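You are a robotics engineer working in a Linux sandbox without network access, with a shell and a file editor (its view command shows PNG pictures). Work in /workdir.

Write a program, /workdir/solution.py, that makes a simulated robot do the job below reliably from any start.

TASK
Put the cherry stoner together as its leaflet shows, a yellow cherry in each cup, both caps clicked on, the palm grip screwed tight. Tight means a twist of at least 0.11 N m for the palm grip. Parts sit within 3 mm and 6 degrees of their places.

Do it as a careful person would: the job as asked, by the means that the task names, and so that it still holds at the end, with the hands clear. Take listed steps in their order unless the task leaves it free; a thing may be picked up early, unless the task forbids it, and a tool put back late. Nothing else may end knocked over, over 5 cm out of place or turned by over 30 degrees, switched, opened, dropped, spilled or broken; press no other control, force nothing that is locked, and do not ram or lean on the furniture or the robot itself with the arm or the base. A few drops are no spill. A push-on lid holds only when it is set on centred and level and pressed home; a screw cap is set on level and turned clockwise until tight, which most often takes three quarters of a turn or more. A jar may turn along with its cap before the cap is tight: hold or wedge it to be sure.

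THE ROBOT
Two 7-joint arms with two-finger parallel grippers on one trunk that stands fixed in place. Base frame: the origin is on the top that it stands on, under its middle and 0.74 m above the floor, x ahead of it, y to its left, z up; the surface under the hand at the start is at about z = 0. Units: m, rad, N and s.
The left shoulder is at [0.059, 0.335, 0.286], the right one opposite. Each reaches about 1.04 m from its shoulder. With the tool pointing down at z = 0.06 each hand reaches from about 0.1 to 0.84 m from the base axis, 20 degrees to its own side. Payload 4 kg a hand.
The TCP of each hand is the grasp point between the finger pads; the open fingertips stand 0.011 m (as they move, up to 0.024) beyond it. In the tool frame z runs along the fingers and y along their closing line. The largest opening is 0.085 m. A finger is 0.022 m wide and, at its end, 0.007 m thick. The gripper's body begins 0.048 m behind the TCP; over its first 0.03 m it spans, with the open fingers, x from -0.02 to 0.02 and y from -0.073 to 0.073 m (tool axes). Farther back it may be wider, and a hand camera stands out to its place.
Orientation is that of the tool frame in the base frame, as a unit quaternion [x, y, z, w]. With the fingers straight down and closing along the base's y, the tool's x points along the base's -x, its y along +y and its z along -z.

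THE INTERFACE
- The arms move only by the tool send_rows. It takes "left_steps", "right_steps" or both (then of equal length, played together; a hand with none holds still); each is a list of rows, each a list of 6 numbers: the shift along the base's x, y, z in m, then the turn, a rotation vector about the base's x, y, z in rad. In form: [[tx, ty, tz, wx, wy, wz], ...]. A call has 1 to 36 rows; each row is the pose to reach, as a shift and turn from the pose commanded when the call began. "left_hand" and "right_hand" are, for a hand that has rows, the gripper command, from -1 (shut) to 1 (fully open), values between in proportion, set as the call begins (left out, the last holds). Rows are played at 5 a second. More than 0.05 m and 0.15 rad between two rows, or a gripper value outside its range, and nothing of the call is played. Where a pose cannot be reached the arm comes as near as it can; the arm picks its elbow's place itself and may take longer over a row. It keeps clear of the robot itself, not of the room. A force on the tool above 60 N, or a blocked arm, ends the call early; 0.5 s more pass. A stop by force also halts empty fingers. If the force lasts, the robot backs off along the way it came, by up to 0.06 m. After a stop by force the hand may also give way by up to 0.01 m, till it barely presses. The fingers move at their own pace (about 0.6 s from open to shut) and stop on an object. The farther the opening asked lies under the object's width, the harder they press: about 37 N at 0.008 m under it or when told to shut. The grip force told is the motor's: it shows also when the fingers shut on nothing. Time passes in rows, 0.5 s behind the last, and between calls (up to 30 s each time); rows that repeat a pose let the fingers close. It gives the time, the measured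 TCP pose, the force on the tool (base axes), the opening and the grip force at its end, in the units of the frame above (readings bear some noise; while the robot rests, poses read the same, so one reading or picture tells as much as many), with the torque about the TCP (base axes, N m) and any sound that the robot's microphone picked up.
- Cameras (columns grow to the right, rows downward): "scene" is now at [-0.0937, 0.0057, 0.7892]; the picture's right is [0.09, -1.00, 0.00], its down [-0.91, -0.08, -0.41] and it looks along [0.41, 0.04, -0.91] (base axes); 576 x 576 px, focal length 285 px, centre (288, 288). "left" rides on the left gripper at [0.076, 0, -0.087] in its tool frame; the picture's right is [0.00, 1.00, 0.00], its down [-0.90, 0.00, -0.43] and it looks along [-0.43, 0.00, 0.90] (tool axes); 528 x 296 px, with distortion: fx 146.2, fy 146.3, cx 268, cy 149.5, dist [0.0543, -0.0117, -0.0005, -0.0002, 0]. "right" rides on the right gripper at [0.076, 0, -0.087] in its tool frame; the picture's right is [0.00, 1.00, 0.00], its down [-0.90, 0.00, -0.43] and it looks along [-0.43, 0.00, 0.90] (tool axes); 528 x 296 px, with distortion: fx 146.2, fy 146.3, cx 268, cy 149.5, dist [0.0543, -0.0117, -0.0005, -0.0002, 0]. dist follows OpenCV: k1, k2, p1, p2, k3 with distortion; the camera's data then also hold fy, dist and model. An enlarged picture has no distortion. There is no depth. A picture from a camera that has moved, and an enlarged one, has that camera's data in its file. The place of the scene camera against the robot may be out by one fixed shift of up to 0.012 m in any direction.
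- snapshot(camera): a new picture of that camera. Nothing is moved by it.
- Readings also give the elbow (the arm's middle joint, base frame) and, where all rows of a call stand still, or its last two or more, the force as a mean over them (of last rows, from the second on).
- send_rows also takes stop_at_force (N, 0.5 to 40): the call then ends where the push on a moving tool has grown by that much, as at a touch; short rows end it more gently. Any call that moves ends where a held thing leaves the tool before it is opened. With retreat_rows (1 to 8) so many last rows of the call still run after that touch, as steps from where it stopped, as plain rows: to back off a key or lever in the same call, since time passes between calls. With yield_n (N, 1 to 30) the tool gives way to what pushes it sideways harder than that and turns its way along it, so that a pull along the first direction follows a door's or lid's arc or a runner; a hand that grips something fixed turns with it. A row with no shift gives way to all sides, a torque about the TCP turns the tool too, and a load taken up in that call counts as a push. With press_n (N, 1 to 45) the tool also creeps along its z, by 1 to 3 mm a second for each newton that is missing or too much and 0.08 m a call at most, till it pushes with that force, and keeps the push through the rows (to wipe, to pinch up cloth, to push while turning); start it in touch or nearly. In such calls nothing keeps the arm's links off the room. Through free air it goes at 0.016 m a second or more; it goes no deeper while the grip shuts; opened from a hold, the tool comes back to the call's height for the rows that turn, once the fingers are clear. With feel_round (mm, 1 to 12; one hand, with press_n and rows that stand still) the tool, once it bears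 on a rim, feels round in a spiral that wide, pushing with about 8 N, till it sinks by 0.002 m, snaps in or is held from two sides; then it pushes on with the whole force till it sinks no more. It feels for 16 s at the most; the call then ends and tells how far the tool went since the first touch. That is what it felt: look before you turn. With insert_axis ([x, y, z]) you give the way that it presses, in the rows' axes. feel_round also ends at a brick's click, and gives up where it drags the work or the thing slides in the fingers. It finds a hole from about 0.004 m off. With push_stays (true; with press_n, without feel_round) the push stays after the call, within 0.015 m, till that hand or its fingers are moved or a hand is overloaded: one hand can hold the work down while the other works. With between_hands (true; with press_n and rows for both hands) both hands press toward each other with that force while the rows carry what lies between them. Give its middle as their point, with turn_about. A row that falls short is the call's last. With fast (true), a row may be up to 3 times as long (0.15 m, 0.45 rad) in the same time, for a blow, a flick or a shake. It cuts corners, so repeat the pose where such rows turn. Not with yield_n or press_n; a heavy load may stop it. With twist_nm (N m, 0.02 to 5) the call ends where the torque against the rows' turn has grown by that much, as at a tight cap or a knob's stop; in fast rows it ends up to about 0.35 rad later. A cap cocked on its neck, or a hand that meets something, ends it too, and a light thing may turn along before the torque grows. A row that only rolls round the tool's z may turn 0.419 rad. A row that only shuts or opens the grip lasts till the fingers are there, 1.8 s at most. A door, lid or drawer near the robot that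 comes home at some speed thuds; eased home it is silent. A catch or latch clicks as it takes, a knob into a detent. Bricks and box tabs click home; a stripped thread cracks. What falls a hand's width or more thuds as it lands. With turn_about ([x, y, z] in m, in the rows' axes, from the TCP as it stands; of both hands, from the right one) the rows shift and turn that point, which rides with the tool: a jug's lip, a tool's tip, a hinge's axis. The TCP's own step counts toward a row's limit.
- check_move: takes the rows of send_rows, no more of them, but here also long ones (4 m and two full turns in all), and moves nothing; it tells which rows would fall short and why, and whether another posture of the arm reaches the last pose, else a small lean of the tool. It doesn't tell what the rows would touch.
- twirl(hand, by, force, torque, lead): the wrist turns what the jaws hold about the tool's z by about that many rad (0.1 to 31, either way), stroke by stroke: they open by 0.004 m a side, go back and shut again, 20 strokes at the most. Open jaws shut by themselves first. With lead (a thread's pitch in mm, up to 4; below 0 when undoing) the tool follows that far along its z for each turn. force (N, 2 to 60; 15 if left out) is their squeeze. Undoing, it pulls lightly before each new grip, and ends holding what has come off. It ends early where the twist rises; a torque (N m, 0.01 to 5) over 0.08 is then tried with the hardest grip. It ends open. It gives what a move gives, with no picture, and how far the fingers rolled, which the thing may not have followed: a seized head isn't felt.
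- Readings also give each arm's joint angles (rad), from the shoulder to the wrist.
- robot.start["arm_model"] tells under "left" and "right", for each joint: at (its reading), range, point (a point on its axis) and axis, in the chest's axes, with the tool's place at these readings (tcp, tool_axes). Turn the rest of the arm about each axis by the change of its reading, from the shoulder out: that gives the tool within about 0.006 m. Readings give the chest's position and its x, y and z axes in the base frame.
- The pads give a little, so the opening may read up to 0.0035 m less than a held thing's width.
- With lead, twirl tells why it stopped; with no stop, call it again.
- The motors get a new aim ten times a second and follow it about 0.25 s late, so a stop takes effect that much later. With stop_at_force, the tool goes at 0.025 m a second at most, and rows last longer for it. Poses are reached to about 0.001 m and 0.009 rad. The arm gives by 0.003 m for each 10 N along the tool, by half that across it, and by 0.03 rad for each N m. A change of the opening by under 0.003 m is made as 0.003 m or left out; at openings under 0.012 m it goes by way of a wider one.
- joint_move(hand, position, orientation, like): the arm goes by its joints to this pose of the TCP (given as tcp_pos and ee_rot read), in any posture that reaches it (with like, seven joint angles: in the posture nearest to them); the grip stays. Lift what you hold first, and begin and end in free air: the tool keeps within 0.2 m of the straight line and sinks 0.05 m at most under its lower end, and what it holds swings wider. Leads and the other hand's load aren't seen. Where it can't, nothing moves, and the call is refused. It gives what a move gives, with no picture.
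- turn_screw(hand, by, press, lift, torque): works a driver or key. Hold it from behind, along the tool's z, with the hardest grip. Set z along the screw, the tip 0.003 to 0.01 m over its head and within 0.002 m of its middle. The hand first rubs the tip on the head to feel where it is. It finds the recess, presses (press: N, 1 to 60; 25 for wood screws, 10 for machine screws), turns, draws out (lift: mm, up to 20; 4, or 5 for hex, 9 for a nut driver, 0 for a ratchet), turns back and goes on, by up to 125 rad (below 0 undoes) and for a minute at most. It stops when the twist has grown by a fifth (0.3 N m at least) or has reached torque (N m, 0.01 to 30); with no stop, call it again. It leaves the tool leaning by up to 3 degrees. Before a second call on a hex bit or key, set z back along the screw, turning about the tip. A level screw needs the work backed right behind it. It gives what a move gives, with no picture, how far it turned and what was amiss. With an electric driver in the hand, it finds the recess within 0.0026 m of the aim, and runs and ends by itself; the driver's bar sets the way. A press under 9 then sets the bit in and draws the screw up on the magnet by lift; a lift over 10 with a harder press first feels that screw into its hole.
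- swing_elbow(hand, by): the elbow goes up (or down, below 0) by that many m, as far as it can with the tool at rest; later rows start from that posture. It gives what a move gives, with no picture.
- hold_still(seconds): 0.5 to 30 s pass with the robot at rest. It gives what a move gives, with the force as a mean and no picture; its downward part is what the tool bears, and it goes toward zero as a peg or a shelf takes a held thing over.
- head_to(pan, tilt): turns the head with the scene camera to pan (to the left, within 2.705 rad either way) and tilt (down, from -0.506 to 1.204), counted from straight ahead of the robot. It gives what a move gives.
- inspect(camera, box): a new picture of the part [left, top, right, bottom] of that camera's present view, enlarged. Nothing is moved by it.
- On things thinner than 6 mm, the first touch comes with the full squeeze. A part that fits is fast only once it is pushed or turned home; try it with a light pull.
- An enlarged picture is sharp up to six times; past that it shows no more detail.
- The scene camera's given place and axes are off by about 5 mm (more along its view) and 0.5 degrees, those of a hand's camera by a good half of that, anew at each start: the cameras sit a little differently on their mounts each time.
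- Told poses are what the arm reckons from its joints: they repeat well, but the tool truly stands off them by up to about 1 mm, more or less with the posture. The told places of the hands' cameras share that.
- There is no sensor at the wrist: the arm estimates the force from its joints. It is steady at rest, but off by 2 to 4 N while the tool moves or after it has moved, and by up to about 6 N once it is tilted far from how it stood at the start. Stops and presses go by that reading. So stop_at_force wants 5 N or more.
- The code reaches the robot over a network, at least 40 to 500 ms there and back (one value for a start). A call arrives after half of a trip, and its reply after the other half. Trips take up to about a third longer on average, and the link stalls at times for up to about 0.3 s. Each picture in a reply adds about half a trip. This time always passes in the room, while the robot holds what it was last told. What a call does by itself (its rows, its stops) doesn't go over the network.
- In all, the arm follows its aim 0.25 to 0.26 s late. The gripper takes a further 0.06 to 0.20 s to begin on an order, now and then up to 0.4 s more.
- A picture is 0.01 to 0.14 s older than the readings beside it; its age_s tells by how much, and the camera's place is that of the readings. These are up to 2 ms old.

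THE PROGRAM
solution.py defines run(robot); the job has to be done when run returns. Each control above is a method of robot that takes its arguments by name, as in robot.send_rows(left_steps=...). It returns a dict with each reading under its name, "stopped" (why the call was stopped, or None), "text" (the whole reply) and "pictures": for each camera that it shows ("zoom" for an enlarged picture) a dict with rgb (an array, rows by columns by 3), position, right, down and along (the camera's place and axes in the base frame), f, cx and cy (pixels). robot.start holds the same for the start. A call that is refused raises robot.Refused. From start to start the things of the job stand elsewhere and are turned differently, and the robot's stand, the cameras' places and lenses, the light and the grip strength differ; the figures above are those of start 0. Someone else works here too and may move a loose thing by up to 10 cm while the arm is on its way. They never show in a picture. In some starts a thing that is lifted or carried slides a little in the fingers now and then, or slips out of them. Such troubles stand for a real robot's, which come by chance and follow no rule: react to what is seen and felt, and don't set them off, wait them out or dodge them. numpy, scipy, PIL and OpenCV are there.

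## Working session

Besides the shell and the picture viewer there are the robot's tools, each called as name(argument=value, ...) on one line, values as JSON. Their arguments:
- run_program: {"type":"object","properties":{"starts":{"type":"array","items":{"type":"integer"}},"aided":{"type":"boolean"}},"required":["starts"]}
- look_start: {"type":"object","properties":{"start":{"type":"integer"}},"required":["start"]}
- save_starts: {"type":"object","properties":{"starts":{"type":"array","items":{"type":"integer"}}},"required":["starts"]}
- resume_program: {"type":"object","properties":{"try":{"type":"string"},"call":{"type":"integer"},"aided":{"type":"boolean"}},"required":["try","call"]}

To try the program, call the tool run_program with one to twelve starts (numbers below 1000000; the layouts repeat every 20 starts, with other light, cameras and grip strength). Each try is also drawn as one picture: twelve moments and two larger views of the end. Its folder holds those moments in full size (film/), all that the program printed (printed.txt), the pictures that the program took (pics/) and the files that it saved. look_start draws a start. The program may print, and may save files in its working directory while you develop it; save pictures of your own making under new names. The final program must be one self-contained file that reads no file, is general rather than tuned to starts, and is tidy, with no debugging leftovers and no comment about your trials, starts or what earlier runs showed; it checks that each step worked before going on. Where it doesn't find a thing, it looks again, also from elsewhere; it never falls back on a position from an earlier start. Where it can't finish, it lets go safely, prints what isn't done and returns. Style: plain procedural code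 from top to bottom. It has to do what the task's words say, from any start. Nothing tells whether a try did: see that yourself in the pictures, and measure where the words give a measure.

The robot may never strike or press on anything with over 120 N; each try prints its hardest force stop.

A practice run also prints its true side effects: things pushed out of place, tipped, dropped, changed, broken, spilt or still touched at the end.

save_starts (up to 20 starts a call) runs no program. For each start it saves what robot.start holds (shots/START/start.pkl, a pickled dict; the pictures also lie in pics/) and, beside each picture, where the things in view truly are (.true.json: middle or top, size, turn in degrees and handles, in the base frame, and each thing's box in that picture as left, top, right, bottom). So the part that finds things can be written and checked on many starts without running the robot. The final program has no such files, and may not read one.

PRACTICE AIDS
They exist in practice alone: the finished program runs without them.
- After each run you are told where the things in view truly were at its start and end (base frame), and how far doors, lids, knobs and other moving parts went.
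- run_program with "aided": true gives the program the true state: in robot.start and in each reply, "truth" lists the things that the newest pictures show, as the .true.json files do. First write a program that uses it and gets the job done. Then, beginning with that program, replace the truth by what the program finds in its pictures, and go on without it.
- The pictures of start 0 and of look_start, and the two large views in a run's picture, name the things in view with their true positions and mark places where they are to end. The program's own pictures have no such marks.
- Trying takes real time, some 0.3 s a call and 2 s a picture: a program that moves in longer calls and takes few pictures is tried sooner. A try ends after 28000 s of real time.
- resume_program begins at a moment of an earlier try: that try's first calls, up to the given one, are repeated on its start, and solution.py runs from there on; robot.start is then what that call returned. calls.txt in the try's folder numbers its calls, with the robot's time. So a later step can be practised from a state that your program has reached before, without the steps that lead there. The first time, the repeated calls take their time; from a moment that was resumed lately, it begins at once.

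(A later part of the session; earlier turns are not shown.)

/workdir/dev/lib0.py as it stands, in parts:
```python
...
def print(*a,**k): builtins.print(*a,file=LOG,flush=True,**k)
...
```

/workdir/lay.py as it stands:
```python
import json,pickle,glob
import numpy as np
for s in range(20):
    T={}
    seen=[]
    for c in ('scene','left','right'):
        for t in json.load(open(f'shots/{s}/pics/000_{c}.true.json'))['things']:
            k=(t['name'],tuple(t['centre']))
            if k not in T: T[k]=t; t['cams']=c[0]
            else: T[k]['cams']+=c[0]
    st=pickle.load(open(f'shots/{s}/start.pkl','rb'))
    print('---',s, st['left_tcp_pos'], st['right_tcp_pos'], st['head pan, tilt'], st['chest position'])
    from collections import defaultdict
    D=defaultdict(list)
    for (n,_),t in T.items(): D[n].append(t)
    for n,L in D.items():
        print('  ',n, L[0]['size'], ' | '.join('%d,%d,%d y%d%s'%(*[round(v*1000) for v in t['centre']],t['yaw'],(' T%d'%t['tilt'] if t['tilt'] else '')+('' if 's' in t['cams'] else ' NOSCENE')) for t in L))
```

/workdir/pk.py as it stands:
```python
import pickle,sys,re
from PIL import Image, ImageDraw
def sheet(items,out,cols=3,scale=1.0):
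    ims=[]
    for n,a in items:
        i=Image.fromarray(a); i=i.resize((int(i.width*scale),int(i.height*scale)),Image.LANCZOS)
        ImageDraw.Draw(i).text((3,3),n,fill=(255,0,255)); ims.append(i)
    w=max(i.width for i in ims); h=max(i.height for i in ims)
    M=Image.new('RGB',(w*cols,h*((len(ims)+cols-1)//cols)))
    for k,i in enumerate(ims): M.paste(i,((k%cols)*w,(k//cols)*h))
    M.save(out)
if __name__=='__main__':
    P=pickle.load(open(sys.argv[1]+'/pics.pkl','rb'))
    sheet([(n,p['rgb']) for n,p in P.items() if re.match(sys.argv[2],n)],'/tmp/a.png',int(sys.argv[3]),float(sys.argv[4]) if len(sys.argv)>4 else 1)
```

```bash
cd /workdir && python3 lay.py && cat dev/e5.py && ls shots/0 shots/0/pics && head -c 1500 shots/0/pics/000_scene.true.json
```

```text
--- 0 [0.4257, 0.1735, 0.2559] [0.4303, -0.1621, 0.3003] [0.086, 1.143] [0.0, 0.0, 0.2859]
   stone tray [0.194, 0.048, 0.024] 463,284,12 y-103
   cup plate [0.26, 0.038, 0.01] 253,-20,5 y-90
   yellow cherry [0.024, 0.024, 0.024] 288,-7,12 y-93 | 383,297,12 y-138 | 270,-60,22 y40 | 123,230,12 y119 | 271,-134,22 y75 | 170,94,12 y-156
   return spring [0.014, 0.014, 0.056] 283,-334,28 y-68 | 271,-173,28 y-133
   punch bar [0.26, 0.024, 0.054] 486,-16,37 y84
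   post cap [0.018, 0.018, 0.02] 142,-27,10 y-132 | 480,-299,10 y25
   palm grip [0.04, 0.04, 0.034] 149,-148,17 y62
   cherry holder [0.15, 0.1, 0.013] 318,240,7 y-90
   punch bar holder [0.22, 0.044, 0.046] 490,15,23 y-96
--- 1 [0.5008, 0.2102, 0.2461] [0.4396, -0.1379, 0.2471] [0.002, 1.141] [0.0, -0.0001, 0.2858]
   stone tray [0.194, 0.048, 0.024] 398,295,12 y-90
   cup plate [0.26, 0.038, 0.01] 190,68,5 y78
   yellow cherry [0.024, 0.024, 0.024] 492,270,12 y-115 | 39,165,12 y116 | 134,280,12 y179 | 183,329,12 y-35 T142 | 343,263,12 y173 | 201,77,22 y-120
   return spring [0.014, 0.014, 0.056] 163,-99,7 y-12 T90 | 333,-316,28 y171
   punch bar [0.26, 0.024, 0.054] 415,11,37 y-82
   post cap [0.018, 0.018, 0.02] 154,-183,10 y62 | 159,-309,10 y141
   palm grip [0.04, 0.04, 0.034] 212,-134,17 y-164
   cherry stoner leaflet [0.42, 0.193, 0.265] 578,-5,133 y-89
   spring holder [0.1, 0.05, 0.032] 378,-220,16 y-90
--- 2 [0.4545, 0.2978, 0.2756] [0.366, -0.0879, 0.3388] [-0.042, 1.054] [0.0001, -0.0, 0.286]
   stone tray [0.194, 0.048, 0.024] 462,222,12 y-93
   cup plate [0.26, 0.038, 0.01] 277,-3,5 y-90
   yellow cherry [0.024, 0.024, 0.024] 122,93,12 y-136 | 394,353,12 y-117 | 137,268,12 y23 | 404,306,12 y-92 | 398,263,12 y-104 | 159,-95,12 y-54
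   return spring [0.014, 0.014, 0.056] 243,-210,28 y-106 | 333,-359,28 y-39
   punch bar [0.26, 0.024, 0.054] 453,-66,37 y-90
   post cap [0.018, 0.018, 0.02] 130,-170,10 y103 | 505,33,10 y-129
   palm grip [0.04, 0.04, 0.034] 322,-207,17 y84
   cherry holder [0.15, 0.1, 0.013] 318,240,7 y-90
   stoner base [0.27, 0.09, 0.136] 358,-20,68 y-90
--- 3 [0.4377, 0.1428, 0.3167] [0.4505, -0.3043, 0.3143] [0.052, 1.147] [-0.0001, -0.0001, 0.2859]
   stone tray [0.194, 0.048, 0.024] 478,284,12 y111
   cup plate [0.26, 0.038, 0.01] 253,-20,5 y-90
   yellow cherry [0.024, 0.024, 0.024] 222,325,12 y141 | 301,-6,12 y91 T83 | 170,24,12 y-164 | 170,114,12 y-120 | 67,64,12 y3 | 264,81,22 y68
   return spring [0.014, 0.014, 0.056] 213,-4,28 y80 | 372,-275,28 y10
   punch bar [0.26, 0.024, 0.054] 507,-50,37 y-92
   post cap [0.018, 0.018, 0.02] 505,-271,10 y-160 | 216,-227,10 y54
   palm grip [0.04, 0.04, 0.034] 110,-207,17 y-68
   spring holder [0.1, 0.05, 0.032] 428,-270,16 y-90
   orange basil pot [0.056, 0.056, 0.092] 388,-445,46 y-90
--- 4 [0.4453, 0.3106, 0.3251] [0.3758, -0.0122, 0.3065] [0.098, 1.201] [-0.0, 0.0, 0.2859]
   stone tray [0.194, 0.048, 0.024] 448,245,12 y-90
   cup plate [0.26, 0.038, 0.01] 242,-26,5 y-90
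   yellow cherry [0.024, 0.024, 0.024] 594,227,12 y-143 | 346,383,12 y-139 | 158,126,12 y-48 | 506,139,12 y41 | 155,357,12 y-159 | 389,313,12 y-50
   return spring [0.014, 0.014, 0.056] 495,-166,28 y120 | 284,-308,28 y-42
   punch bar [0.26, 0.024, 0.054] 132,83,12 y104 T90
   post cap [0.018, 0.018, 0.02] 186,-182,10 y-114 | 177,-118,10 y-174
   palm grip [0.04, 0.04, 0.034] 583,-362,17 y114
   stoner base [0.27, 0.09, 0.136] 358,-20,68 y-90
   punch bar holder [0.22, 0.044, 0.046] 473,-20,23 y-90
--- 5 [0.4463, 0.1115, 0.3257] [0.4641, -0.2827, 0.3381] [0.017, 1.033] [0.0, 0.0001, 0.2857]
   stone tray [0.194, 0.048, 0.024] 496,321,12 y3
   cup plate [0.26, 0.038, 0.01] 261,-17,5 y-92
   yellow cherry [0.024, 0.024, 0.024] 398,251,12 y95 | 200,-4,12 y-74 | 188,59,12 y18 | 259,-65,19 y-73 T27 | 191,-98,12 y60 | 214,159,12 y-13
   return spring [0.014, 0.014, 0.056] 161,-189,28 y155 | 165,-276,28 y138
   punch bar [0.26, 0.024, 0.054] 448,58,37 y-93
   post cap [0.018, 0.018, 0.02] 512,-379,10 y101 | 287,-342,10 y50
   palm grip [0.04, 0.04, 0.034] 313,-254,17 y-118
   cherry stoner leaflet [0.42, 0.193, 0.265] 600,-8,133 y-90
   punch bar holder [0.22, 0.044, 0.046] 448,58,23 y-93
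--- 6 [0.4075, 0.5156, 0.2918] [0.3723, 0.055, 0.2976] [0.442, 1.11] [0.0, 0.0001, 0.2858]
   stone tray [0.194, 0.048, 0.024] 435,452,12 y-104
   cup plate [0.26, 0.038, 0.01] 171,287,5 y-85
   yellow cherry [0.024, 0.024, 0.024] 253,138,12 y-111 | 506,312,12 y-7 | 187,523,12 y148
   return spring [0.014, 0.014, 0.056] 497,-75,28 y-104 | 400,23,28 y92
   punch bar [0.26, 0.024, 0.054] 478,133,37 y-83
   post cap [0.018, 0.018, 0.02] 320,-50,10 y58 | 90,118,10 y85
   palm grip [0.04, 0.04, 0.034] 147,71,17 y-68
   cherry holder [0.15, 0.1, 0.013] 318,440,7 y-90
   stoner base [0.27, 0.09, 0.136] 358,180,68 y-90
   punch bar holder [0.22, 0.044, 0.046] 478,133,23 y-83
   spring holder [0.1, 0.05, 0.032] 428,-70,16 y-90
   cherry stoner leaflet [0.42, 0.193, 0.265] 647,155,133 y-91
--- 7 [0.4334, 0.1537, 0.3307] [0.4412, -0.1287, 0.3343] [0.047, 1.178] [-0.0001, -0.0, 0.2855]
   stone tray [0.194, 0.048, 0.024] 479,259,12 y90
   cup plate [0.26, 0.038, 0.01] 253,-20,5 y-90
   yellow cherry [0.024, 0.024, 0.024] 413,204,12 y-179 | 286,55,12 y4 | 193,-54,12 y171 | 143,90,12 y125 | 290,350,12 y160 | 177,-9,12 y-131
   return spring [0.014, 0.014, 0.056] 174,-275,28 y-155 | 214,-336,28 y169
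   punch bar [0.26, 0.024, 0.054] 497,11,37 y-94
   post cap [0.018, 0.018, 0.02] 501,-208,10 y125 | 281,-264,10 y-104
   palm grip [0.04, 0.04, 0.034] 216,-197,17 y-33
   cherry stoner leaflet [0.42, 0.193, 0.265] 647,-20,133 y-90
   stoner base [0.27, 0.09, 0.136] 358,-20,68 y-90
--- 8 [0.389, 0.2455, 0.3523] [0.4449, -0.1177, 0.3122] [-0.096, 1.159] [-0.0, 0.0001, 0.2857]
   stone tray [0.194, 0.048, 0.024] 434,245,12 y-85
   cup plate [0.26, 0.038, 0.01] 253,-20,5 y-90
   yellow cherry [0.024, 0.024, 0.024] 62,229,12 y-166 | 170,7,12 y-88 | 179,113,12 y-171 | 208,240,12 y110 | 263,369,12 y100 | 262,65,22 y118
   return spring [0.014, 0.014, 0.056] 290,-13,28 y-16 | 217,-90,28 y-85
   punch bar [0.26, 0.024, 0.054] 448,-19,37 y-88
   post cap [0.018, 0.018, 0.02] 314,-244,10 y35 | 248,-255,10 y14
   palm grip [0.04, 0.04, 0.034] 256,-368,17 y-164
   punch bar holder [0.22, 0.044, 0.046] 448,-19,23 y-88
   cherry stoner leaflet [0.42, 0.193, 0.265] 639,7,133 y-88
--- 9 [0.4233, 0.4273, 0.286] [0.4527, -0.0796, 0.3459] [0.075, 1.056] [-0.0001, -0.0, 0.2859]
   stone tray [0.194, 0.048, 0.024] 488,385,12 y-133
   cup plate [0.26, 0.038, 0.01] 170,-1,5 y91
   yellow cherry [0.024, 0.024, 0.024] 277,433,12 y172 | 50,233,12 y55 | 332,479,12 y-149 | 147,338,12 y-75 | 251,214,12 y-87 | 168,281,12 y12
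   return spring [0.014, 0.014, 0.056] 477,-149,28 y171 | 430,-52,28 y170
   punch bar [0.26, 0.024, 0.054] 456,137,37 y-87
   post cap [0.018, 0.018, 0.02] 275,-111,10 y85 | 256,-292,10 y13
   palm grip [0.04, 0.04, 0.034] 157,-224,17 y110
   cherry holder [0.15, 0.1, 0.013] 318,340,7 y-90
   cherry stoner leaflet [0.42, 0.193, 0.265] 623,17,133 y-96
--- 10 [0.4651, 0.5913, 0.2574] [0.3735, 0.0436, 0.286] [0.293, 1.196] [0.0, 0.0001, 0.2857]
   stone tray [0.194, 0.048, 0.024] 442,516,12 y-93
   cup plate [0.26, 0.038, 0.01] 262,124,5 y-88
   yellow cherry [0.024, 0.024, 0.024] 310,569,12 y-149 | 144,218,12 y138 | 504,392,12 y56 | 253,141,22 y52
   return spring [0.014, 0.014, 0.056] 281,-161,28 y-31 | 180,11,28 y55
   punch bar [0.26, 0.024, 0.054] 485,141,37 y-101
   post cap [0.018, 0.018, 0.02] 515,-54,10 y56 | 549,-111,10 y127
   palm grip [0.04, 0.04, 0.034] 258,-103,17 y39
   stoner base [0.27, 0.09, 0.136] 358,180,68 y-90
   spring holder [0.1, 0.05, 0.032] 428,-70,16 y-90
   punch bar holder [0.22, 0.044, 0.046] 485,141,23 y-101
   cherry holder [0.15, 0.1, 0.013] 318,440,7 y-90
--- 11 [0.4021, 0.2233, 0.3461] [0.4266, -0.1729, 0.3207] [0.099, 1.0] [0.0001, -0.0001, 0.2858]
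   stone tray [0.194, 0.048, 0.024] 613,300,12 y-156
   cup plate [0.26, 0.038, 0.01] 269,-69,5 y-86
   yellow cherry [0.024, 0.024, 0.024] 278,120,12 y158 | 122,111,12 y-10 | 239,237,12 y-62 | 148,284,12 y74 | 445,245,12 y-143 | 143,48,12 y86
   return spring [0.014, 0.014, 0.056] 202,-69,28 y48 | 256,-144,38 y-72
   punch bar [0.26, 0.024, 0.054] 485,-13,37 y-92
   post cap [0.018, 0.018, 0.02] 277,-242,10 y159 | 156,-279,10 y-118
   palm grip [0.04, 0.04, 0.034] 282,-296,17 y-157
   spring holder [0.1, 0.05, 0.032] 428,-270,16 y-90
   cherry stoner leaflet [0.42, 0.193, 0.265] 625,-52,133 y-90
--- 12 [0.4302, 0.1637, 0.3185] [0.4182, -0.1907, 0.3507] [0.101, 1.187] [-0.0, -0.0001, 0.2859]
   stone tray [0.194, 0.048, 0.024] 456,280,12 y-87
   cup plate [0.26, 0.038, 0.01] 271,-26,5 y-87
   yellow cherry [0.024, 0.024, 0.024] 196,262,12 y92 | 193,20,12 y-143 | 531,271,12 y82 | 264,-45,22 y-94 | 386,352,12 y-73 | 215,211,12 y-81
   return spring [0.014, 0.014, 0.056] 249,-184,28 y-12 | 326,-354,28 y98
   punch bar [0.26, 0.024, 0.054] 467,-8,37 y-85
   post cap [0.018, 0.018, 0.02] 257,-282,10 y22 | 404,-182,10 y24
   palm grip [0.04, 0.04, 0.034] 126,-77,17 y135
   cherry holder [0.15, 0.1, 0.013] 318,240,7 y-90
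   punch bar holder [0.22, 0.044, 0.046] 467,-8,23 y-85
--- 13 [0.4745, 0.2651, 0.2632] [0.3674, -0.0793, 0.337] [-0.03, 1.07] [-0.0001, 0.0, 0.2857]
   stone tray [0.194, 0.048, 0.024] 398,317,12 y-89
   cup plate [0.26, 0.038, 0.01] 197,43,5 y-89
   yellow cherry [0.024, 0.024, 0.024] 82,77,12 y-154 | 442,169,12 y-69 | 120,223,12 y38 | 332,316,12 y-73 | 474,285,12 y-171 | 135,104,12 y-98
   return spring [0.014, 0.014, 0.056] 276,-238,28 y-151 | 184,-117,28 y76
   punch bar [0.26, 0.024, 0.054] 401,3,37 y-90
   post cap [0.018, 0.018, 0.02] 348,196,10 y180 | 232,-313,10 y148
   palm grip [0.04, 0.04, 0.034] 98,-204,17 y155
   cherry holder [0.15, 0.1, 0.013] 268,290,7 y-90
   cherry stoner leaflet [0.42, 0.193, 0.265] 578,-6,133 y-89
--- 14 [0.4622, 0.2861, 0.2542] [0.375, -0.0313, 0.324] [0.208, 1.127] [0.0, -0.0001, 0.2858]
   stone tray [0.194, 0.048, 0.024] 508,287,12 y-35
   cup plate [0.26, 0.038, 0.01] 251,-58,5 y-87
   yellow cherry [0.024, 0.024, 0.024] 141,26,12 y-63 | 447,163,12 y-138 | 284,-21,12 y-94 | 224,202,12 y137 | 236,349,12 y49 | 350,389,12 y176
   return spring [0.014, 0.014, 0.056] 265,-157,38 y15 | 180,-186,28 y112
   punch bar [0.26, 0.024, 0.054] 473,-20,37 y-90
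   post cap [0.018, 0.018, 0.02] 523,-47,10 y-177 | 426,-74,10 y97
   palm grip [0.04, 0.04, 0.034] 233,-269,17 y179
   cherry holder [0.15, 0.1, 0.013] 318,240,7 y-90
   stoner base [0.27, 0.09, 0.136] 358,-20,68 y-90
--- 15 [0.54, 0.2668, 0.2636] [0.4464, -0.1112, 0.2839] [0.171, 0.993] [0.0001, -0.0, 0.2859]
   stone tray [0.194, 0.048, 0.024] 435,322,12 y90
   cup plate [0.26, 0.038, 0.01] 214,-65,5 y-88
   yellow cherry [0.024, 0.024, 0.024] 206,-75,22 y72 | 177,167,12 y39 | 355,362,12 y-45 | 124,117,12 y-80 | 103,59,12 y-57 | 194,104,12 y-131
   return spring [0.014, 0.014, 0.056] 143,-160,28 y134 | 423,-166,40 y-81
   punch bar [0.26, 0.024, 0.054] 442,47,37 y-95
   post cap [0.018, 0.018, 0.02] 272,-145,10 y44 | 453,-113,10 y-106
   palm grip [0.04, 0.04, 0.034] 131,-70,17 y-3
   cherry stoner leaflet [0.42, 0.193, 0.265] 601,19,133 y-90
   spring holder [0.1, 0.05, 0.032] 433,-211,16 y-64
--- 16 [0.4522, 0.302, 0.3255] [0.4404, -0.1311, 0.2661] [0.023, 1.077] [-0.0, -0.0, 0.2857]
   stone tray [0.194, 0.048, 0.024] 462,257,12 y-86
   cup plate [0.26, 0.038, 0.01] 224,-81,5 y-113
   yellow cherry [0.024, 0.024, 0.024] 141,201,12 y-83 | 311,354,12 y102 | 505,125,12 y-161 | 225,129,12 y-92 | 218,226,12 y160 | 552,242,12 y43
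   return spring [0.014, 0.014, 0.056] 489,-325,28 y169 | 386,-238,28 y-170
   punch bar [0.26, 0.024, 0.054] 165,-47,17 y90 T85
   post cap [0.018, 0.018, 0.02] 308,-250,10 y-99 | 432,-356,10 y-81
   palm grip [0.04, 0.04, 0.034] 177,-343,17 y-16
   punch bar holder [0.22, 0.044, 0.046] 473,-20,23 y-90
   stoner base [0.27, 0.09, 0.136] 358,-20,68 y-90
--- 17 [0.4895, 0.3116, 0.2517] [0.4379, -0.1411, 0.3232] [0.051, 1.093] [0.0001, 0.0001, 0.2858]
   stone tray [0.194, 0.048, 0.024] 493,277,12 y-86
   cup plate [0.26, 0.038, 0.01] 261,-96,5 y-90
   yellow cherry [0.024, 0.024, 0.024] 406,218,12 y-9 | 375,344,12 y-162 | 275,-101,22 y104 | 189,353,12 y-47 | 222,155,12 y174 | 195,-54,12 y137
   return spring [0.014, 0.014, 0.056] 518,-160,28 y35 | 201,-294,28 y-116
   punch bar [0.26, 0.024, 0.054] 458,15,37 y-81
   post cap [0.018, 0.018, 0.02] 268,-382,10 y45 | 475,-145,10 y-180
   palm grip [0.04, 0.04, 0.034] 196,-139,17 y-30
   cherry holder [0.15, 0.1, 0.013] 318,240,7 y-90
   cherry stoner leaflet [0.42, 0.193, 0.265] 646,-48,133 y-91
--- 18 [0.4712, 0.271, 0.2562] [0.4475, -0.1041, 0.2931] [-0.127, 1.154] [0.0001, -0.0001, 0.2857]
   stone tray [0.194, 0.048, 0.024] 348,245,12 y-90
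   cup plate [0.26, 0.038, 0.01] 171,-102,5 y-92
   yellow cherry [0.024, 0.024, 0.024] 457,232,12 y-103 | 273,138,12 y3 T79 | 172,-11,22 y38 | 136,109,12 y147 | 418,151,12 y179 | 529,266,12 y83
   return spring [0.014, 0.014, 0.056] 180,-91,38 y-177 | 329,-140,28 y-70
   punch bar [0.26, 0.024, 0.054] 95,-114,12 y87 T90
   post cap [0.018, 0.018, 0.02] 394,-170,10 y27 | 346,-181,10 y-30
   palm grip [0.04, 0.04, 0.034] 412,-396,17 y-129
   cherry stoner leaflet [0.42, 0.193, 0.265] 547,-20,133 y-90
   punch bar holder [0.22, 0.044, 0.046] 373,-20,23 y-90
--- 19 [0.4595, 0.2905, 0.3128] [0.3712, -0.0594, 0.3312] [0.229, 1.159] [0.0, -0.0, 0.286]
   stone tray [0.194, 0.048, 0.024] 454,341,12 y-89
   cup plate [0.26, 0.038, 0.01] 226,13,5 y-106
   yellow cherry [0.024, 0.024, 0.024] 216,353,12 y-28 | 218,235,12 y-3 | 318,452,12 y-56 | 264,222,12 y86 | 609,329,12 y138 | 515,258,12 y150
   return spring [0.014, 0.014, 0.056] 333,-250,28 y135 | 521,-132,28 y-133
   punch bar [0.26, 0.024, 0.054] 246,40,22 y-72 T90
   post cap [0.018, 0.018, 0.02] 567,-272,10 y-41 | 493,-244,10 y109
   palm grip [0.04, 0.04, 0.034] 127,-75,17 y-99
   cherry holder [0.15, 0.1, 0.013] 318,340,7 y-90
   spring holder [0.1, 0.05, 0.032] 428,-170,16 y-90
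CMD={}
def go(h,p=None,R=None,step=0.045,hold=0,grip=None,tag='',**kw):
    if h not in CMD: CMD[h]=pose(h)
    p0,R0=CMD[h]
    p=p0 if p is None else np.array(p,float); R=R0 if R is None else R
    d=p-p0; w=Rot.from_matrix(R@R0.T).as_rotvec()
    n=max(1,int(np.ceil(max(np.linalg.norm(d)/step,np.linalg.norm(w)/0.14))))
    rows=[list(map(float,np.r_[d,w]*k/n)) for k in range(1,n+1)]; rows+=[rows[-1]]*hold
    if grip is not None: kw[h+'_hand']=float(np.clip(grip/0.085*2-1,-1,1))
    r=call('send_rows',**{h+'_steps':rows},**kw)
    CMD[h]=(p,R) if not r['stopped'] and 'press_n' not in kw else pose(h)
    p1,R1=pose(h)
    extra={k:v for k,v in r.items() if not k.startswith(('left_','right_','chest','head','left joints','right joints')) and k not in('text','truth','pictures','clock','stopped')}
    if tag or r['stopped'] or extra or np.linalg.norm(p1-p)>0.002: print(tag,h,p1*1000,'err',(p1-p)*1000,'F',r[h+'_contact_force'],'gap',r[h+'_finger_gap'],r[h+'_grip_force'],r['stopped'],extra,r['clock'])
    return r
def tip(g): return 0.024-0.013*((g-0.01)/0.075)**2
def tr(name):
    r=call('snapshot',camera='scene'); print('   truth',[(t['centre'],t['yaw'],t['tilt'],t['foot_top_z']) for t in r['truth'] if t['name']==name])
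def pick(h,xy,ztip,w,yaw,sq,name):
    go(h,[*CMD[h][0][:2],0.24]); go(h,[*xy,0.24],down(yaw),grip=w+0.014)
    go(h,[*xy,ztip+tip(w)+0.02]); go(h,[*xy,ztip+tip(w)],stop_at_force=8)
    go(h,grip=w-sq,tag='grip '+name)
    go(h,[*xy,0.24],tag='lifted'); call_in(h,name)
def call_in(h,name):
    p,R=pose(h); zoom(h,p+R@[0,0,0.025],[0.03]*3,name+'_held'+str(len(PICS)))
def put(h,xy,z0,z1,yaw,w,name,**kw):
    go(h,[*xy,0.24],down(yaw)); go(h,[*xy,z0])
    zoom('scene',[*xy,z0-0.03],[0.06]*3,name+'_over'+str(len(PICS)))
    go(h,[*xy,z1],stop_at_force=8,tag='down '+name,**kw)
def rel(h,w,name):
    go(h,grip=w+0.012); go(h,[*CMD[h][0][:2],0.24]); tr(name)
def run(robot):
    S['robot']=robot; S['r']=robot.start
    for h in('left','right'): CMD[h]=pose(h)
    B=np.array([0.358,-0.02]); Y=np.array([0,1.])
    go('right',[0.3,-0.45,0.3])
    pick('left',[0.479,0.259],0.008,0.048,-90,0.008,'tray'); put('left',B,0.07,0.03,-90,0.048,'tray'); rel('left',0.048,'stone tray')
    pick('left',[0.253,-0.02],0.002,0.038,-90,0.01,'plate'); put('left',B,0.17,0.05,-90,0.038,'plate'); rel('left',0.038,'cup plate')
    for k,(xy,yaw) in enumerate([([0.413,0.204],-90),([0.286,0.055],0),([0.193,-0.054],-90)]):
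        pick('left',xy,0.006,0.024,yaw,[0.002,0.004,0.01][k],'cherry'); put('left',B+Y*0.032*(k-2.5),0.1,0.065,-90,0.024,'cherry'); rel('left',0.024,'yellow cherry')
    go('left',[0.3,0.45,0.3],down(-90))
    for s,xy in ((1,[0.214,-0.336]),(-1,[0.174,-0.275])):
        h='right'
        R=down(-90) 
        go(h,[0.35,-0.3,0.3],down(-90))
        if s==1: Rt=down(-180,-20)
        else: Rt=down(-160,-25)
        go(h,[*xy,0.15],Rt,grip=0.03)
        P=np.array([*xy,0.045])-Rt@[0,0,0.012]
        go(h,P-Rt@[0,0,0.05]); go(h,P,stop_at_force=8); go(h,grip=0.004,tag='grip spring'); go(h,P+[0.03,0,0.2]); call_in(h,'spring')
        Rz=Rot.from_euler('z',30,degrees=True).as_matrix(); R2=Rz@Rt
        Q=np.array([*(B+s*0.115*Y),0.045])-R2@[0,0,0.012]
        go(h,Q+[0,0,0.2],R2); go(h,Q+[0,0,0.145]); zoom('scene',[*(B+s*0.115*Y),0.14],[0.04]*3,'spring_over%d'%s); call_in(h,'spring')
        go(h,Q+[0,0,0.04],stop_at_force=8,tag='down spring'); rel(h,0.014,'return spring')
    h='right'
    pick(h,[0.497,0.011],0.038,0.024,-94,0.012,'bar'); put(h,B,0.17,0.11,-90,0.024,'bar'); rel(h,0.024,'punch bar')
    for s,xy in ((1,[0.501,-0.208]),(-1,[0.281,-0.264])):
        pick(h,xy,0.006,0.018,-90,0.012,'cap'); put(h,B+s*0.115*Y,0.175,0.14,-90,0.018,'cap')
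        for f in (8,8,8):
            r=go(h,CMD[h][0]-[0,0,0.008],stop_at_force=f+6,tag='press')
        rel(h,0.018,'post cap')
    go(h,[0.3,-0.2,0.24],down(-90))
    pick(h,[0.216,-0.197],0.016,0.04,-90,0.006,'grip'); put(h,B,0.18,0.14,-90,0.04,'grip'); tr('palm grip'); tr('punch bar')
    for i in range(2):
        r=call('twirl',hand=h,by=12,lead=1.0,torque=0.15); print([l for l in r['text'].split('\n') if not l.startswith(('left','chest','head'))]); tr('palm grip'); tr('punch bar')
    CMD[h]=pose(h); rel(h,0.04,'palm grip'); go(h,[0.3,-0.4,0.3])
    zoom('scene',[*B,0.08],[0.05,0.14,0.08],'end')
shots/0:
pics
start.pkl

shots/0/pics:
000_left.json
000_left.png
000_left.true.json
000_right.json
000_right.png
000_right.true.json
000_scene.json
000_scene.png
000_scene.true.json
{"time_s": 0.0, "things": [{"name": "stone tray", "centre": [0.463, 0.284, 0.012], "size": [0.194, 0.048, 0.024], "yaw": -103.0, "tilt": 0, "foot_top_z": [0.0, 0.024], "box": [187, 212, 247, 241]}, {"name": "cup plate", "centre": [0.253, -0.02, 0.005], "size": [0.26, 0.038, 0.01], "yaw": -90.0, "tilt": 0, "foot_top_z": [0.0, 0.01], "box": [261, 283, 349, 302]}, {"name": "yellow cherry", "centre": [0.288, -0.007, 0.012], "size": [0.024, 0.024, 0.024], "yaw": -93.0, "tilt": 0, "foot_top_z": [0.0, 0.024], "box": [298, 277, 306, 284]}, {"name": "yellow cherry", "centre": [0.383, 0.297, 0.012], "size": [0.024, 0.024, 0.024], "yaw": -138.0, "tilt": 0, "foot_top_z": [0.0, 0.024], "box": [205, 243, 213, 251]}, {"name": "yellow cherry", "centre": [0.27, -0.06, 0.022], "size": [0.024, 0.024, 0.024], "yaw": 40.0, "tilt": 0, "foot_top_z": [0.01, 0.034], "box": [315, 282, 323, 290]}, {"name": "yellow cherry", "centre": [0.123, 0.23, 0.012], "size": [0.024, 0.024, 0.024], "yaw": 119.0, "tilt": 0, "foot_top_z":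 [0.0, 0.024], "box": [210, 323, 219, 331]}, {"name": "yellow cherry", "centre": [0.271, -0.134, 0.022], "size": [0.024, 0.024, 0.024], "yaw": 75.0, "tilt": 0, "foot_top_z": [0.01, 0.034], "box": [340, 283, 349, 291]}, {"name": "yellow cherry", "centre": [0.17, 0.094, 0.012], "size": [0.024, 0.024, 0.024], "yaw": -156.0, "tilt": 0, "foot_top_z": [0.0, 0.024], "box": [260, 311, 268, 319]}, {"name": "return spring", "centre": [0.283, -0.334, 0.028], "size": [0.014, 0.014, 0.056], "yaw":
```

View /workdir/start0/pics/000_scene.png

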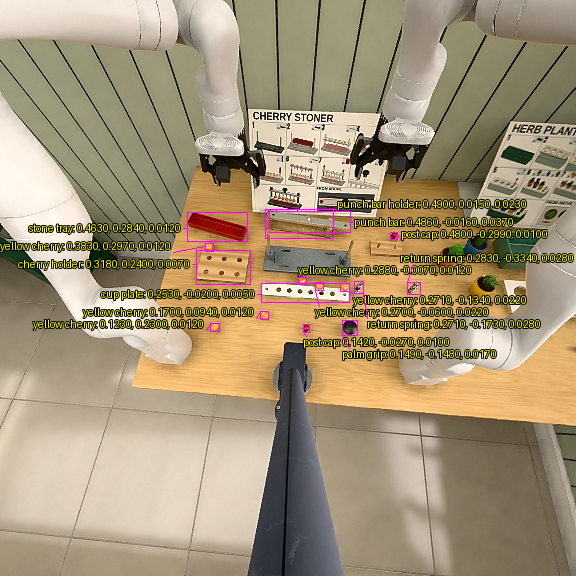

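```bash
cd /workdir && python3 -c "
import pickle
for r in ('004_start0','005_start7','007_start7'):
    P=pickle.load(open('runs/%s/pics.pkl'%r,'rb')); print(r,[(k,v['rgb'].shape[:2]) for k,v in P.items()])
"; python3 pk.py runs/004_start0 '.*' 5 0.55; cat runs/007_start7/log.txt | cut -c1-260 | tail -40
```

```text
004_start0 [('wide0', (296, 528)), ('postR0', (296, 528)), ('postL0', (296, 528)), ('base0', (296, 528)), ('plate0', (296, 528)), ('bar0', (296, 528)), ('wide1', (296, 528)), ('postR1', (296, 528)), ('postL1', (296, 528)), ('base1', (296, 528)), ('plate1', (296, 528)), ('bar1', (296, 528)), ('wide2', (296, 528)), ('postR2', (296, 528)), ('postL2', (296, 528)), ('base2', (296, 528)), ('plate2', (296, 528)), ('bar2', (296, 528)), ('wide3', (296, 528)), ('postR3', (296, 528)), ('postL3', (296, 528)), ('base3', (296, 528)), ('plate3', (296, 528)), ('bar3', (296, 528)), ('wide4', (296, 528)), ('postR4', (296, 528)), ('postL4', (296, 528)), ('base4', (296, 528)), ('plate4', (296, 528)), ('bar4', (296, 528)), ('wide5', (296, 528)), ('postR5', (296, 528)), ('postL5', (296, 528)), ('base5', (296, 528)), ('plate5', (296, 528)), ('bar5', (296, 528)), ('wide6', (296, 528)), ('postR6', (296, 528)), ('postL6', (296, 528)), ('base6', (296, 528)), ('plate6', (296, 528)), ('bar6', (296, 528)), ('spring0', (296, 528)), ('spring1', (296, 528)), ('spring2', (296, 528)), ('cap0', (296, 528)), ('cap1', (296, 528)), ('cap2', (296, 528)), ('grip0', (296, 528)), ('grip1', (296, 528)), ('grip2', (296, 528)), ('tray0', (296, 528)), ('chold0', (296, 528)), ('cherry0', (296, 528)), ('tray1', (296, 528)), ('chold1', (296, 528)), ('cherry1', (296, 528)), ('tray2', (296, 528)), ('chold2', (296, 528)), ('cherry2', (296, 528))]
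005_start7 [('cal0', (296, 528)), ('cas0', (296, 528)), ('plate0', (296, 528)), ('postR0', (296, 528)), ('cal1', (296, 528)), ('cas1', (296, 528)), ('cal2', (296, 528)), ('cas2', (296, 528)), ('cal3', (296, 528)), ('cas3', (296, 528)), ('plate3', (296, 528)), ('postR3', (296, 528)), ('cal4', (296, 528)), ('cas4', (296, 528)), ('plate4', (296, 528)), ('postR4', (296, 528)), ('cal5', (296, 528)), ('cas5', (296, 528)), ('cal6', (296, 528)), ('cas6', (296, 528)), ('cal7', (296, 528)), ('cas7', (296, 528)), ('plate7', (296, 528)), ('postR7', (296, 528)), ('hand0_0.085', (296, 528)), ('hand0_0.04', (296, 528)), ('hand0_0.015', (296, 528)), ('hand-90_0.085', (296, 528)), ('pads0.085', (296, 528)), ('hand-90_0.04', (296, 528)), ('pads0.04', (296, 528)), ('hand-90_0.015', (296, 528)), ('pads0.015', (296, 528))]
007_start7 [('tray_held0', (296, 528)), ('tray_over1', (576, 576)), ('plate_held2', (296, 528)), ('plate_over3', (576, 576)), ('cherry_held4', (296, 528)), ('cherry_over5', (576, 576)), ('cherry_held6', (296, 528)), ('cherry_over7', (576, 576)), ('cherry_held8', (296, 528)), ('cherry_over9', (576, 576)), ('spring_held10', (296, 528)), ('spring_over1', (576, 576)), ('spring_held12', (296, 528)), ('spring_held13', (296, 528)), ('spring_over-1', (576, 576)), ('spring_held15', (296, 528)), ('bar_held16', (296, 528)), ('bar_over17', (576, 576)), ('cap_held18', (296, 528)), ('cap_over19', (576, 576)), ('cap_held20', (296, 528)), ('cap_over21', (576, 576)), ('grip_held22', (296, 528)), ('grip_over23', (576, 576)), ('end', (576, 576))]
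   truth [([0.174, -0.275, 0.028], -155.0, 0, [0.0, 0.056]), ([0.358, 0.095, 0.082], -161.0, 0, [0.054, 0.11])]
grip spring right [ 178.4 -273.6   55.8] err [-0.3656 -0.3345 -0.0757] F [0.5, -1.9, 1.3] gap 0.0145 20.7 None {} 134.5
down spring right [ 360.8 -131.3  109.7] err [-0.4598 -0.1849 13.8243] F [0.0, -1.4, 2.5] gap 0.0145 20.9 stopped in row 3 (right hand): the force on the tool changed by as much as was asked; the commanded pose now lies on the row's line, as far along as the t
   truth [([0.358, -0.135, 0.082], -125.0, 0, [0.054, 0.11]), ([0.358, 0.095, 0.082], -161.0, 0, [0.054, 0.11])]
grip bar right [497.   11.3  61.2] err [ 0.     0.3   -0.347] F [-0.1, -1.1, 0.5] gap 0.0241 23.8 None {} 152.9
lifted right [496.9  11.5 240.3] err [-0.1  0.5  0.3] F [1.0, -0.2, -3.1] gap 0.0241 24.2 None {} 154.3
down bar right [358.  -19.4 131.4] err [ 0.   0.6 21.4] F [0.6, -1.2, -0.9] gap 0.0241 23.8 stopped in row 2 (right hand): the force on the tool changed by as much as was asked; the commanded pose now lies on the row's line, as far along as the tool got {'stop
   truth [([0.358, -0.019, 0.107], -90.0, 0, [0.08, 0.134])]
grip cap right [ 501.1 -208.2   29.6] err [ 0.1    -0.2    -0.2521] F [1.1, -0.6, 0.9] gap 0.0175 23.6 None {} 170.5
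lifted right [ 501.4 -208.5  240.1] err [ 0.4 -0.5  0.1] F [1.9, -0.6, 0.1] gap 0.0175 23.4 None {} 172.1
down cap right [357.8  95.4 151.9] err [-0.2  0.4 11.9] F [-0.7, -1.1, -1.4] gap 0.0175 24.1 stopped in row 1 (right hand): the force on the tool changed by as much as was asked; the commanded pose now lies on the row's line, as far along as the tool got {'hea
press right [357.8  95.3 151.9] err [ 0.  -0.1  8. ] F [-4.4, -3.1, 12.0] gap 0.0175 24.2 None {} 178.5
press right [357.9  95.8 147.6] err [ 0.1  0.4 11.7] F [-5.8, -4.1, 18.9] gap 0.0175 23.9 None {} 179.4
press right [357.9  96.3 145.8] err [ 0.1  0.9 17.9] F [-8.9, -5.7, 30.7] gap 0.0175 24.0 None {} 180.3
 right [357.9  96.2 145.8] err [ 0.1  0.8 17.9] F [0.5, -0.4, 0.6] gap 0.0304 0.2 None {} 181.8
 right [358.4  94.7 241.8] err [ 0.6 -0.7  1.8] F [1.7, -0.5, 0.2] gap 0.0304 0.1 None {} 183.1
   truth [([0.358, 0.096, 0.133], 118.0, 0, [0.123, 0.143]), ([0.281, -0.264, 0.01], -104.0, 0, [0.0, 0.021])]
grip cap right [ 281.8 -264.7   30.9] err [ 0.8    -0.7     1.0479] F [-1.3, -1.9, 1.3] gap 0.0172 22.7 None {} 191.4
lifted right [ 281.5 -264.9  241. ] err [ 0.5 -0.9  1. ] F [0.2, -0.5, -2.0] gap 0.0172 22.4 None {} 193.2
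down cap right [ 358.1 -136.5  154.4] err [ 0.1 -1.5 14.4] F [0.3, -1.6, 3.1] gap 0.0172 22.7 stopped in row 1 (right hand): the force on the tool changed by as much as was asked; the commanded pose now lies on the row's line, as far along as the tool got {'st
press right [ 357.6 -136.4  152.9] err [-0.5  0.1  6.5] F [-0.2, -1.4, 0.9] gap 0.0172 22.8 stopped in row 1 (right hand): the force on the tool changed by as much as was asked; the commanded pose now lies on the row's line, as far along as the tool got {'hear
press right [ 357.6 -136.3  152.5] err [0.  0.1 7.6] F [0.4, -1.3, 1.0] gap 0.0172 22.2 stopped in row 1 (right hand): the force on the tool changed by as much as was asked; the commanded pose now lies on the row's line, as far along as the tool got {'stopped 
press right [ 357.5 -136.2  152.2] err [-0.1  0.1  7.7] F [0.4, -1.6, 0.7] gap 0.0172 23.4 stopped in row 1 (right hand): the force on the tool changed by as much as was asked; the commanded pose now lies on the row's line, as far along as the tool got {'stopp
   truth [([0.358, 0.096, 0.133], 118.0, 0, [0.123, 0.143]), ([0.358, -0.136, 0.133], -108.0, 0, [0.123, 0.143])]
 right [ 218.4 -195.7   83.3] err [ 2.4   1.3  25.38] F [0.8, -1.7, 1.2] gap 0.0545 0.0 None {'right hand out of reach, approached as far as the arm can': 'row 5 (row 5: joint 4 at its end (1 is at the shoulder); short by 0.025 m and 0.0 rad)'} 208.7
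 right [ 220.1 -194.3   74.5] err [ 4.1   2.7  36.58] F [0.6, -1.9, 1.7] gap 0.0545 0.1 None {'right hand out of reach, approached as far as the arm can': 'row 1 (row 1: joint 4 at its end (1 is at the shoulder); short by 0.011 m and 0.0 rad)'} 209.7
grip grip right [ 220.  -194.3   74.5] err [ 4.    2.7  36.58] F [0.5, -1.9, 1.7] gap 0.0343 0.1 None {} 210.7
lifted right [ 219.4 -194.2  276.4] err [ 3.4  2.8 36.4] F [0.8, -0.2, -0.8] gap 0.0343 0.1 None {} 212.2
 right [362.  -17.1 275.8] err [ 4.   2.9 35.8] F [0.1, -1.9, 1.0] gap 0.0343 0.0 None {} 214.2
 right [362.  -17.  216.3] err [ 4.   3.  36.3] F [0.1, -1.1, 1.7] gap 0.0343 0.0 None {} 215.3
down grip right [362.1 -17.9 176.1] err [ 4.1  2.1 36.1] F [0.0, -0.9, 2.7] gap 0.0343 0.1 None {} 217.7
   truth [([0.216, -0.197, 0.017], -33.0, 0, [0.0, 0.034])]
   truth [([0.358, -0.019, 0.107], -90.0, 0, [0.08, 0.134])]
['clock: 220.3', 'right_tcp_pos: [0.362, -0.0174, 0.1763]', 'right_ee_rot: [0.708, 0.706, -0.007, 0.0]', 'right_contact_force: [0.0, -0.8, 2.7]', 'right_mean force: [0.0, -0.83, 2.72]', 'right_wrist_torque: [0.13, 0.04, 0.17]', 'right_finger_gap: 0.0', 'right_
   truth [([0.216, -0.197, 0.017], -33.0, 0, [0.0, 0.034])]
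   truth [([0.358, -0.019, 0.107], -90.0, 0, [0.08, 0.134])]
['clock: 222.7', 'right_tcp_pos: [0.362, -0.0174, 0.1763]', 'right_ee_rot: [0.708, 0.706, -0.007, 0.0]', 'right_contact_force: [0.0, -0.8, 2.8]', 'right_mean force: [0.02, -0.83, 2.73]', 'right_wrist_torque: [0.13, 0.03, 0.17]', 'right_finger_gap: 0.0', 'right
   truth [([0.216, -0.197, 0.017], -33.0, 0, [0.0, 0.034])]
   truth [([0.358, -0.019, 0.107], -90.0, 0, [0.08, 0.134])]
   truth [([0.216, -0.197, 0.017], -33.0, 0, [0.0, 0.034])]
```

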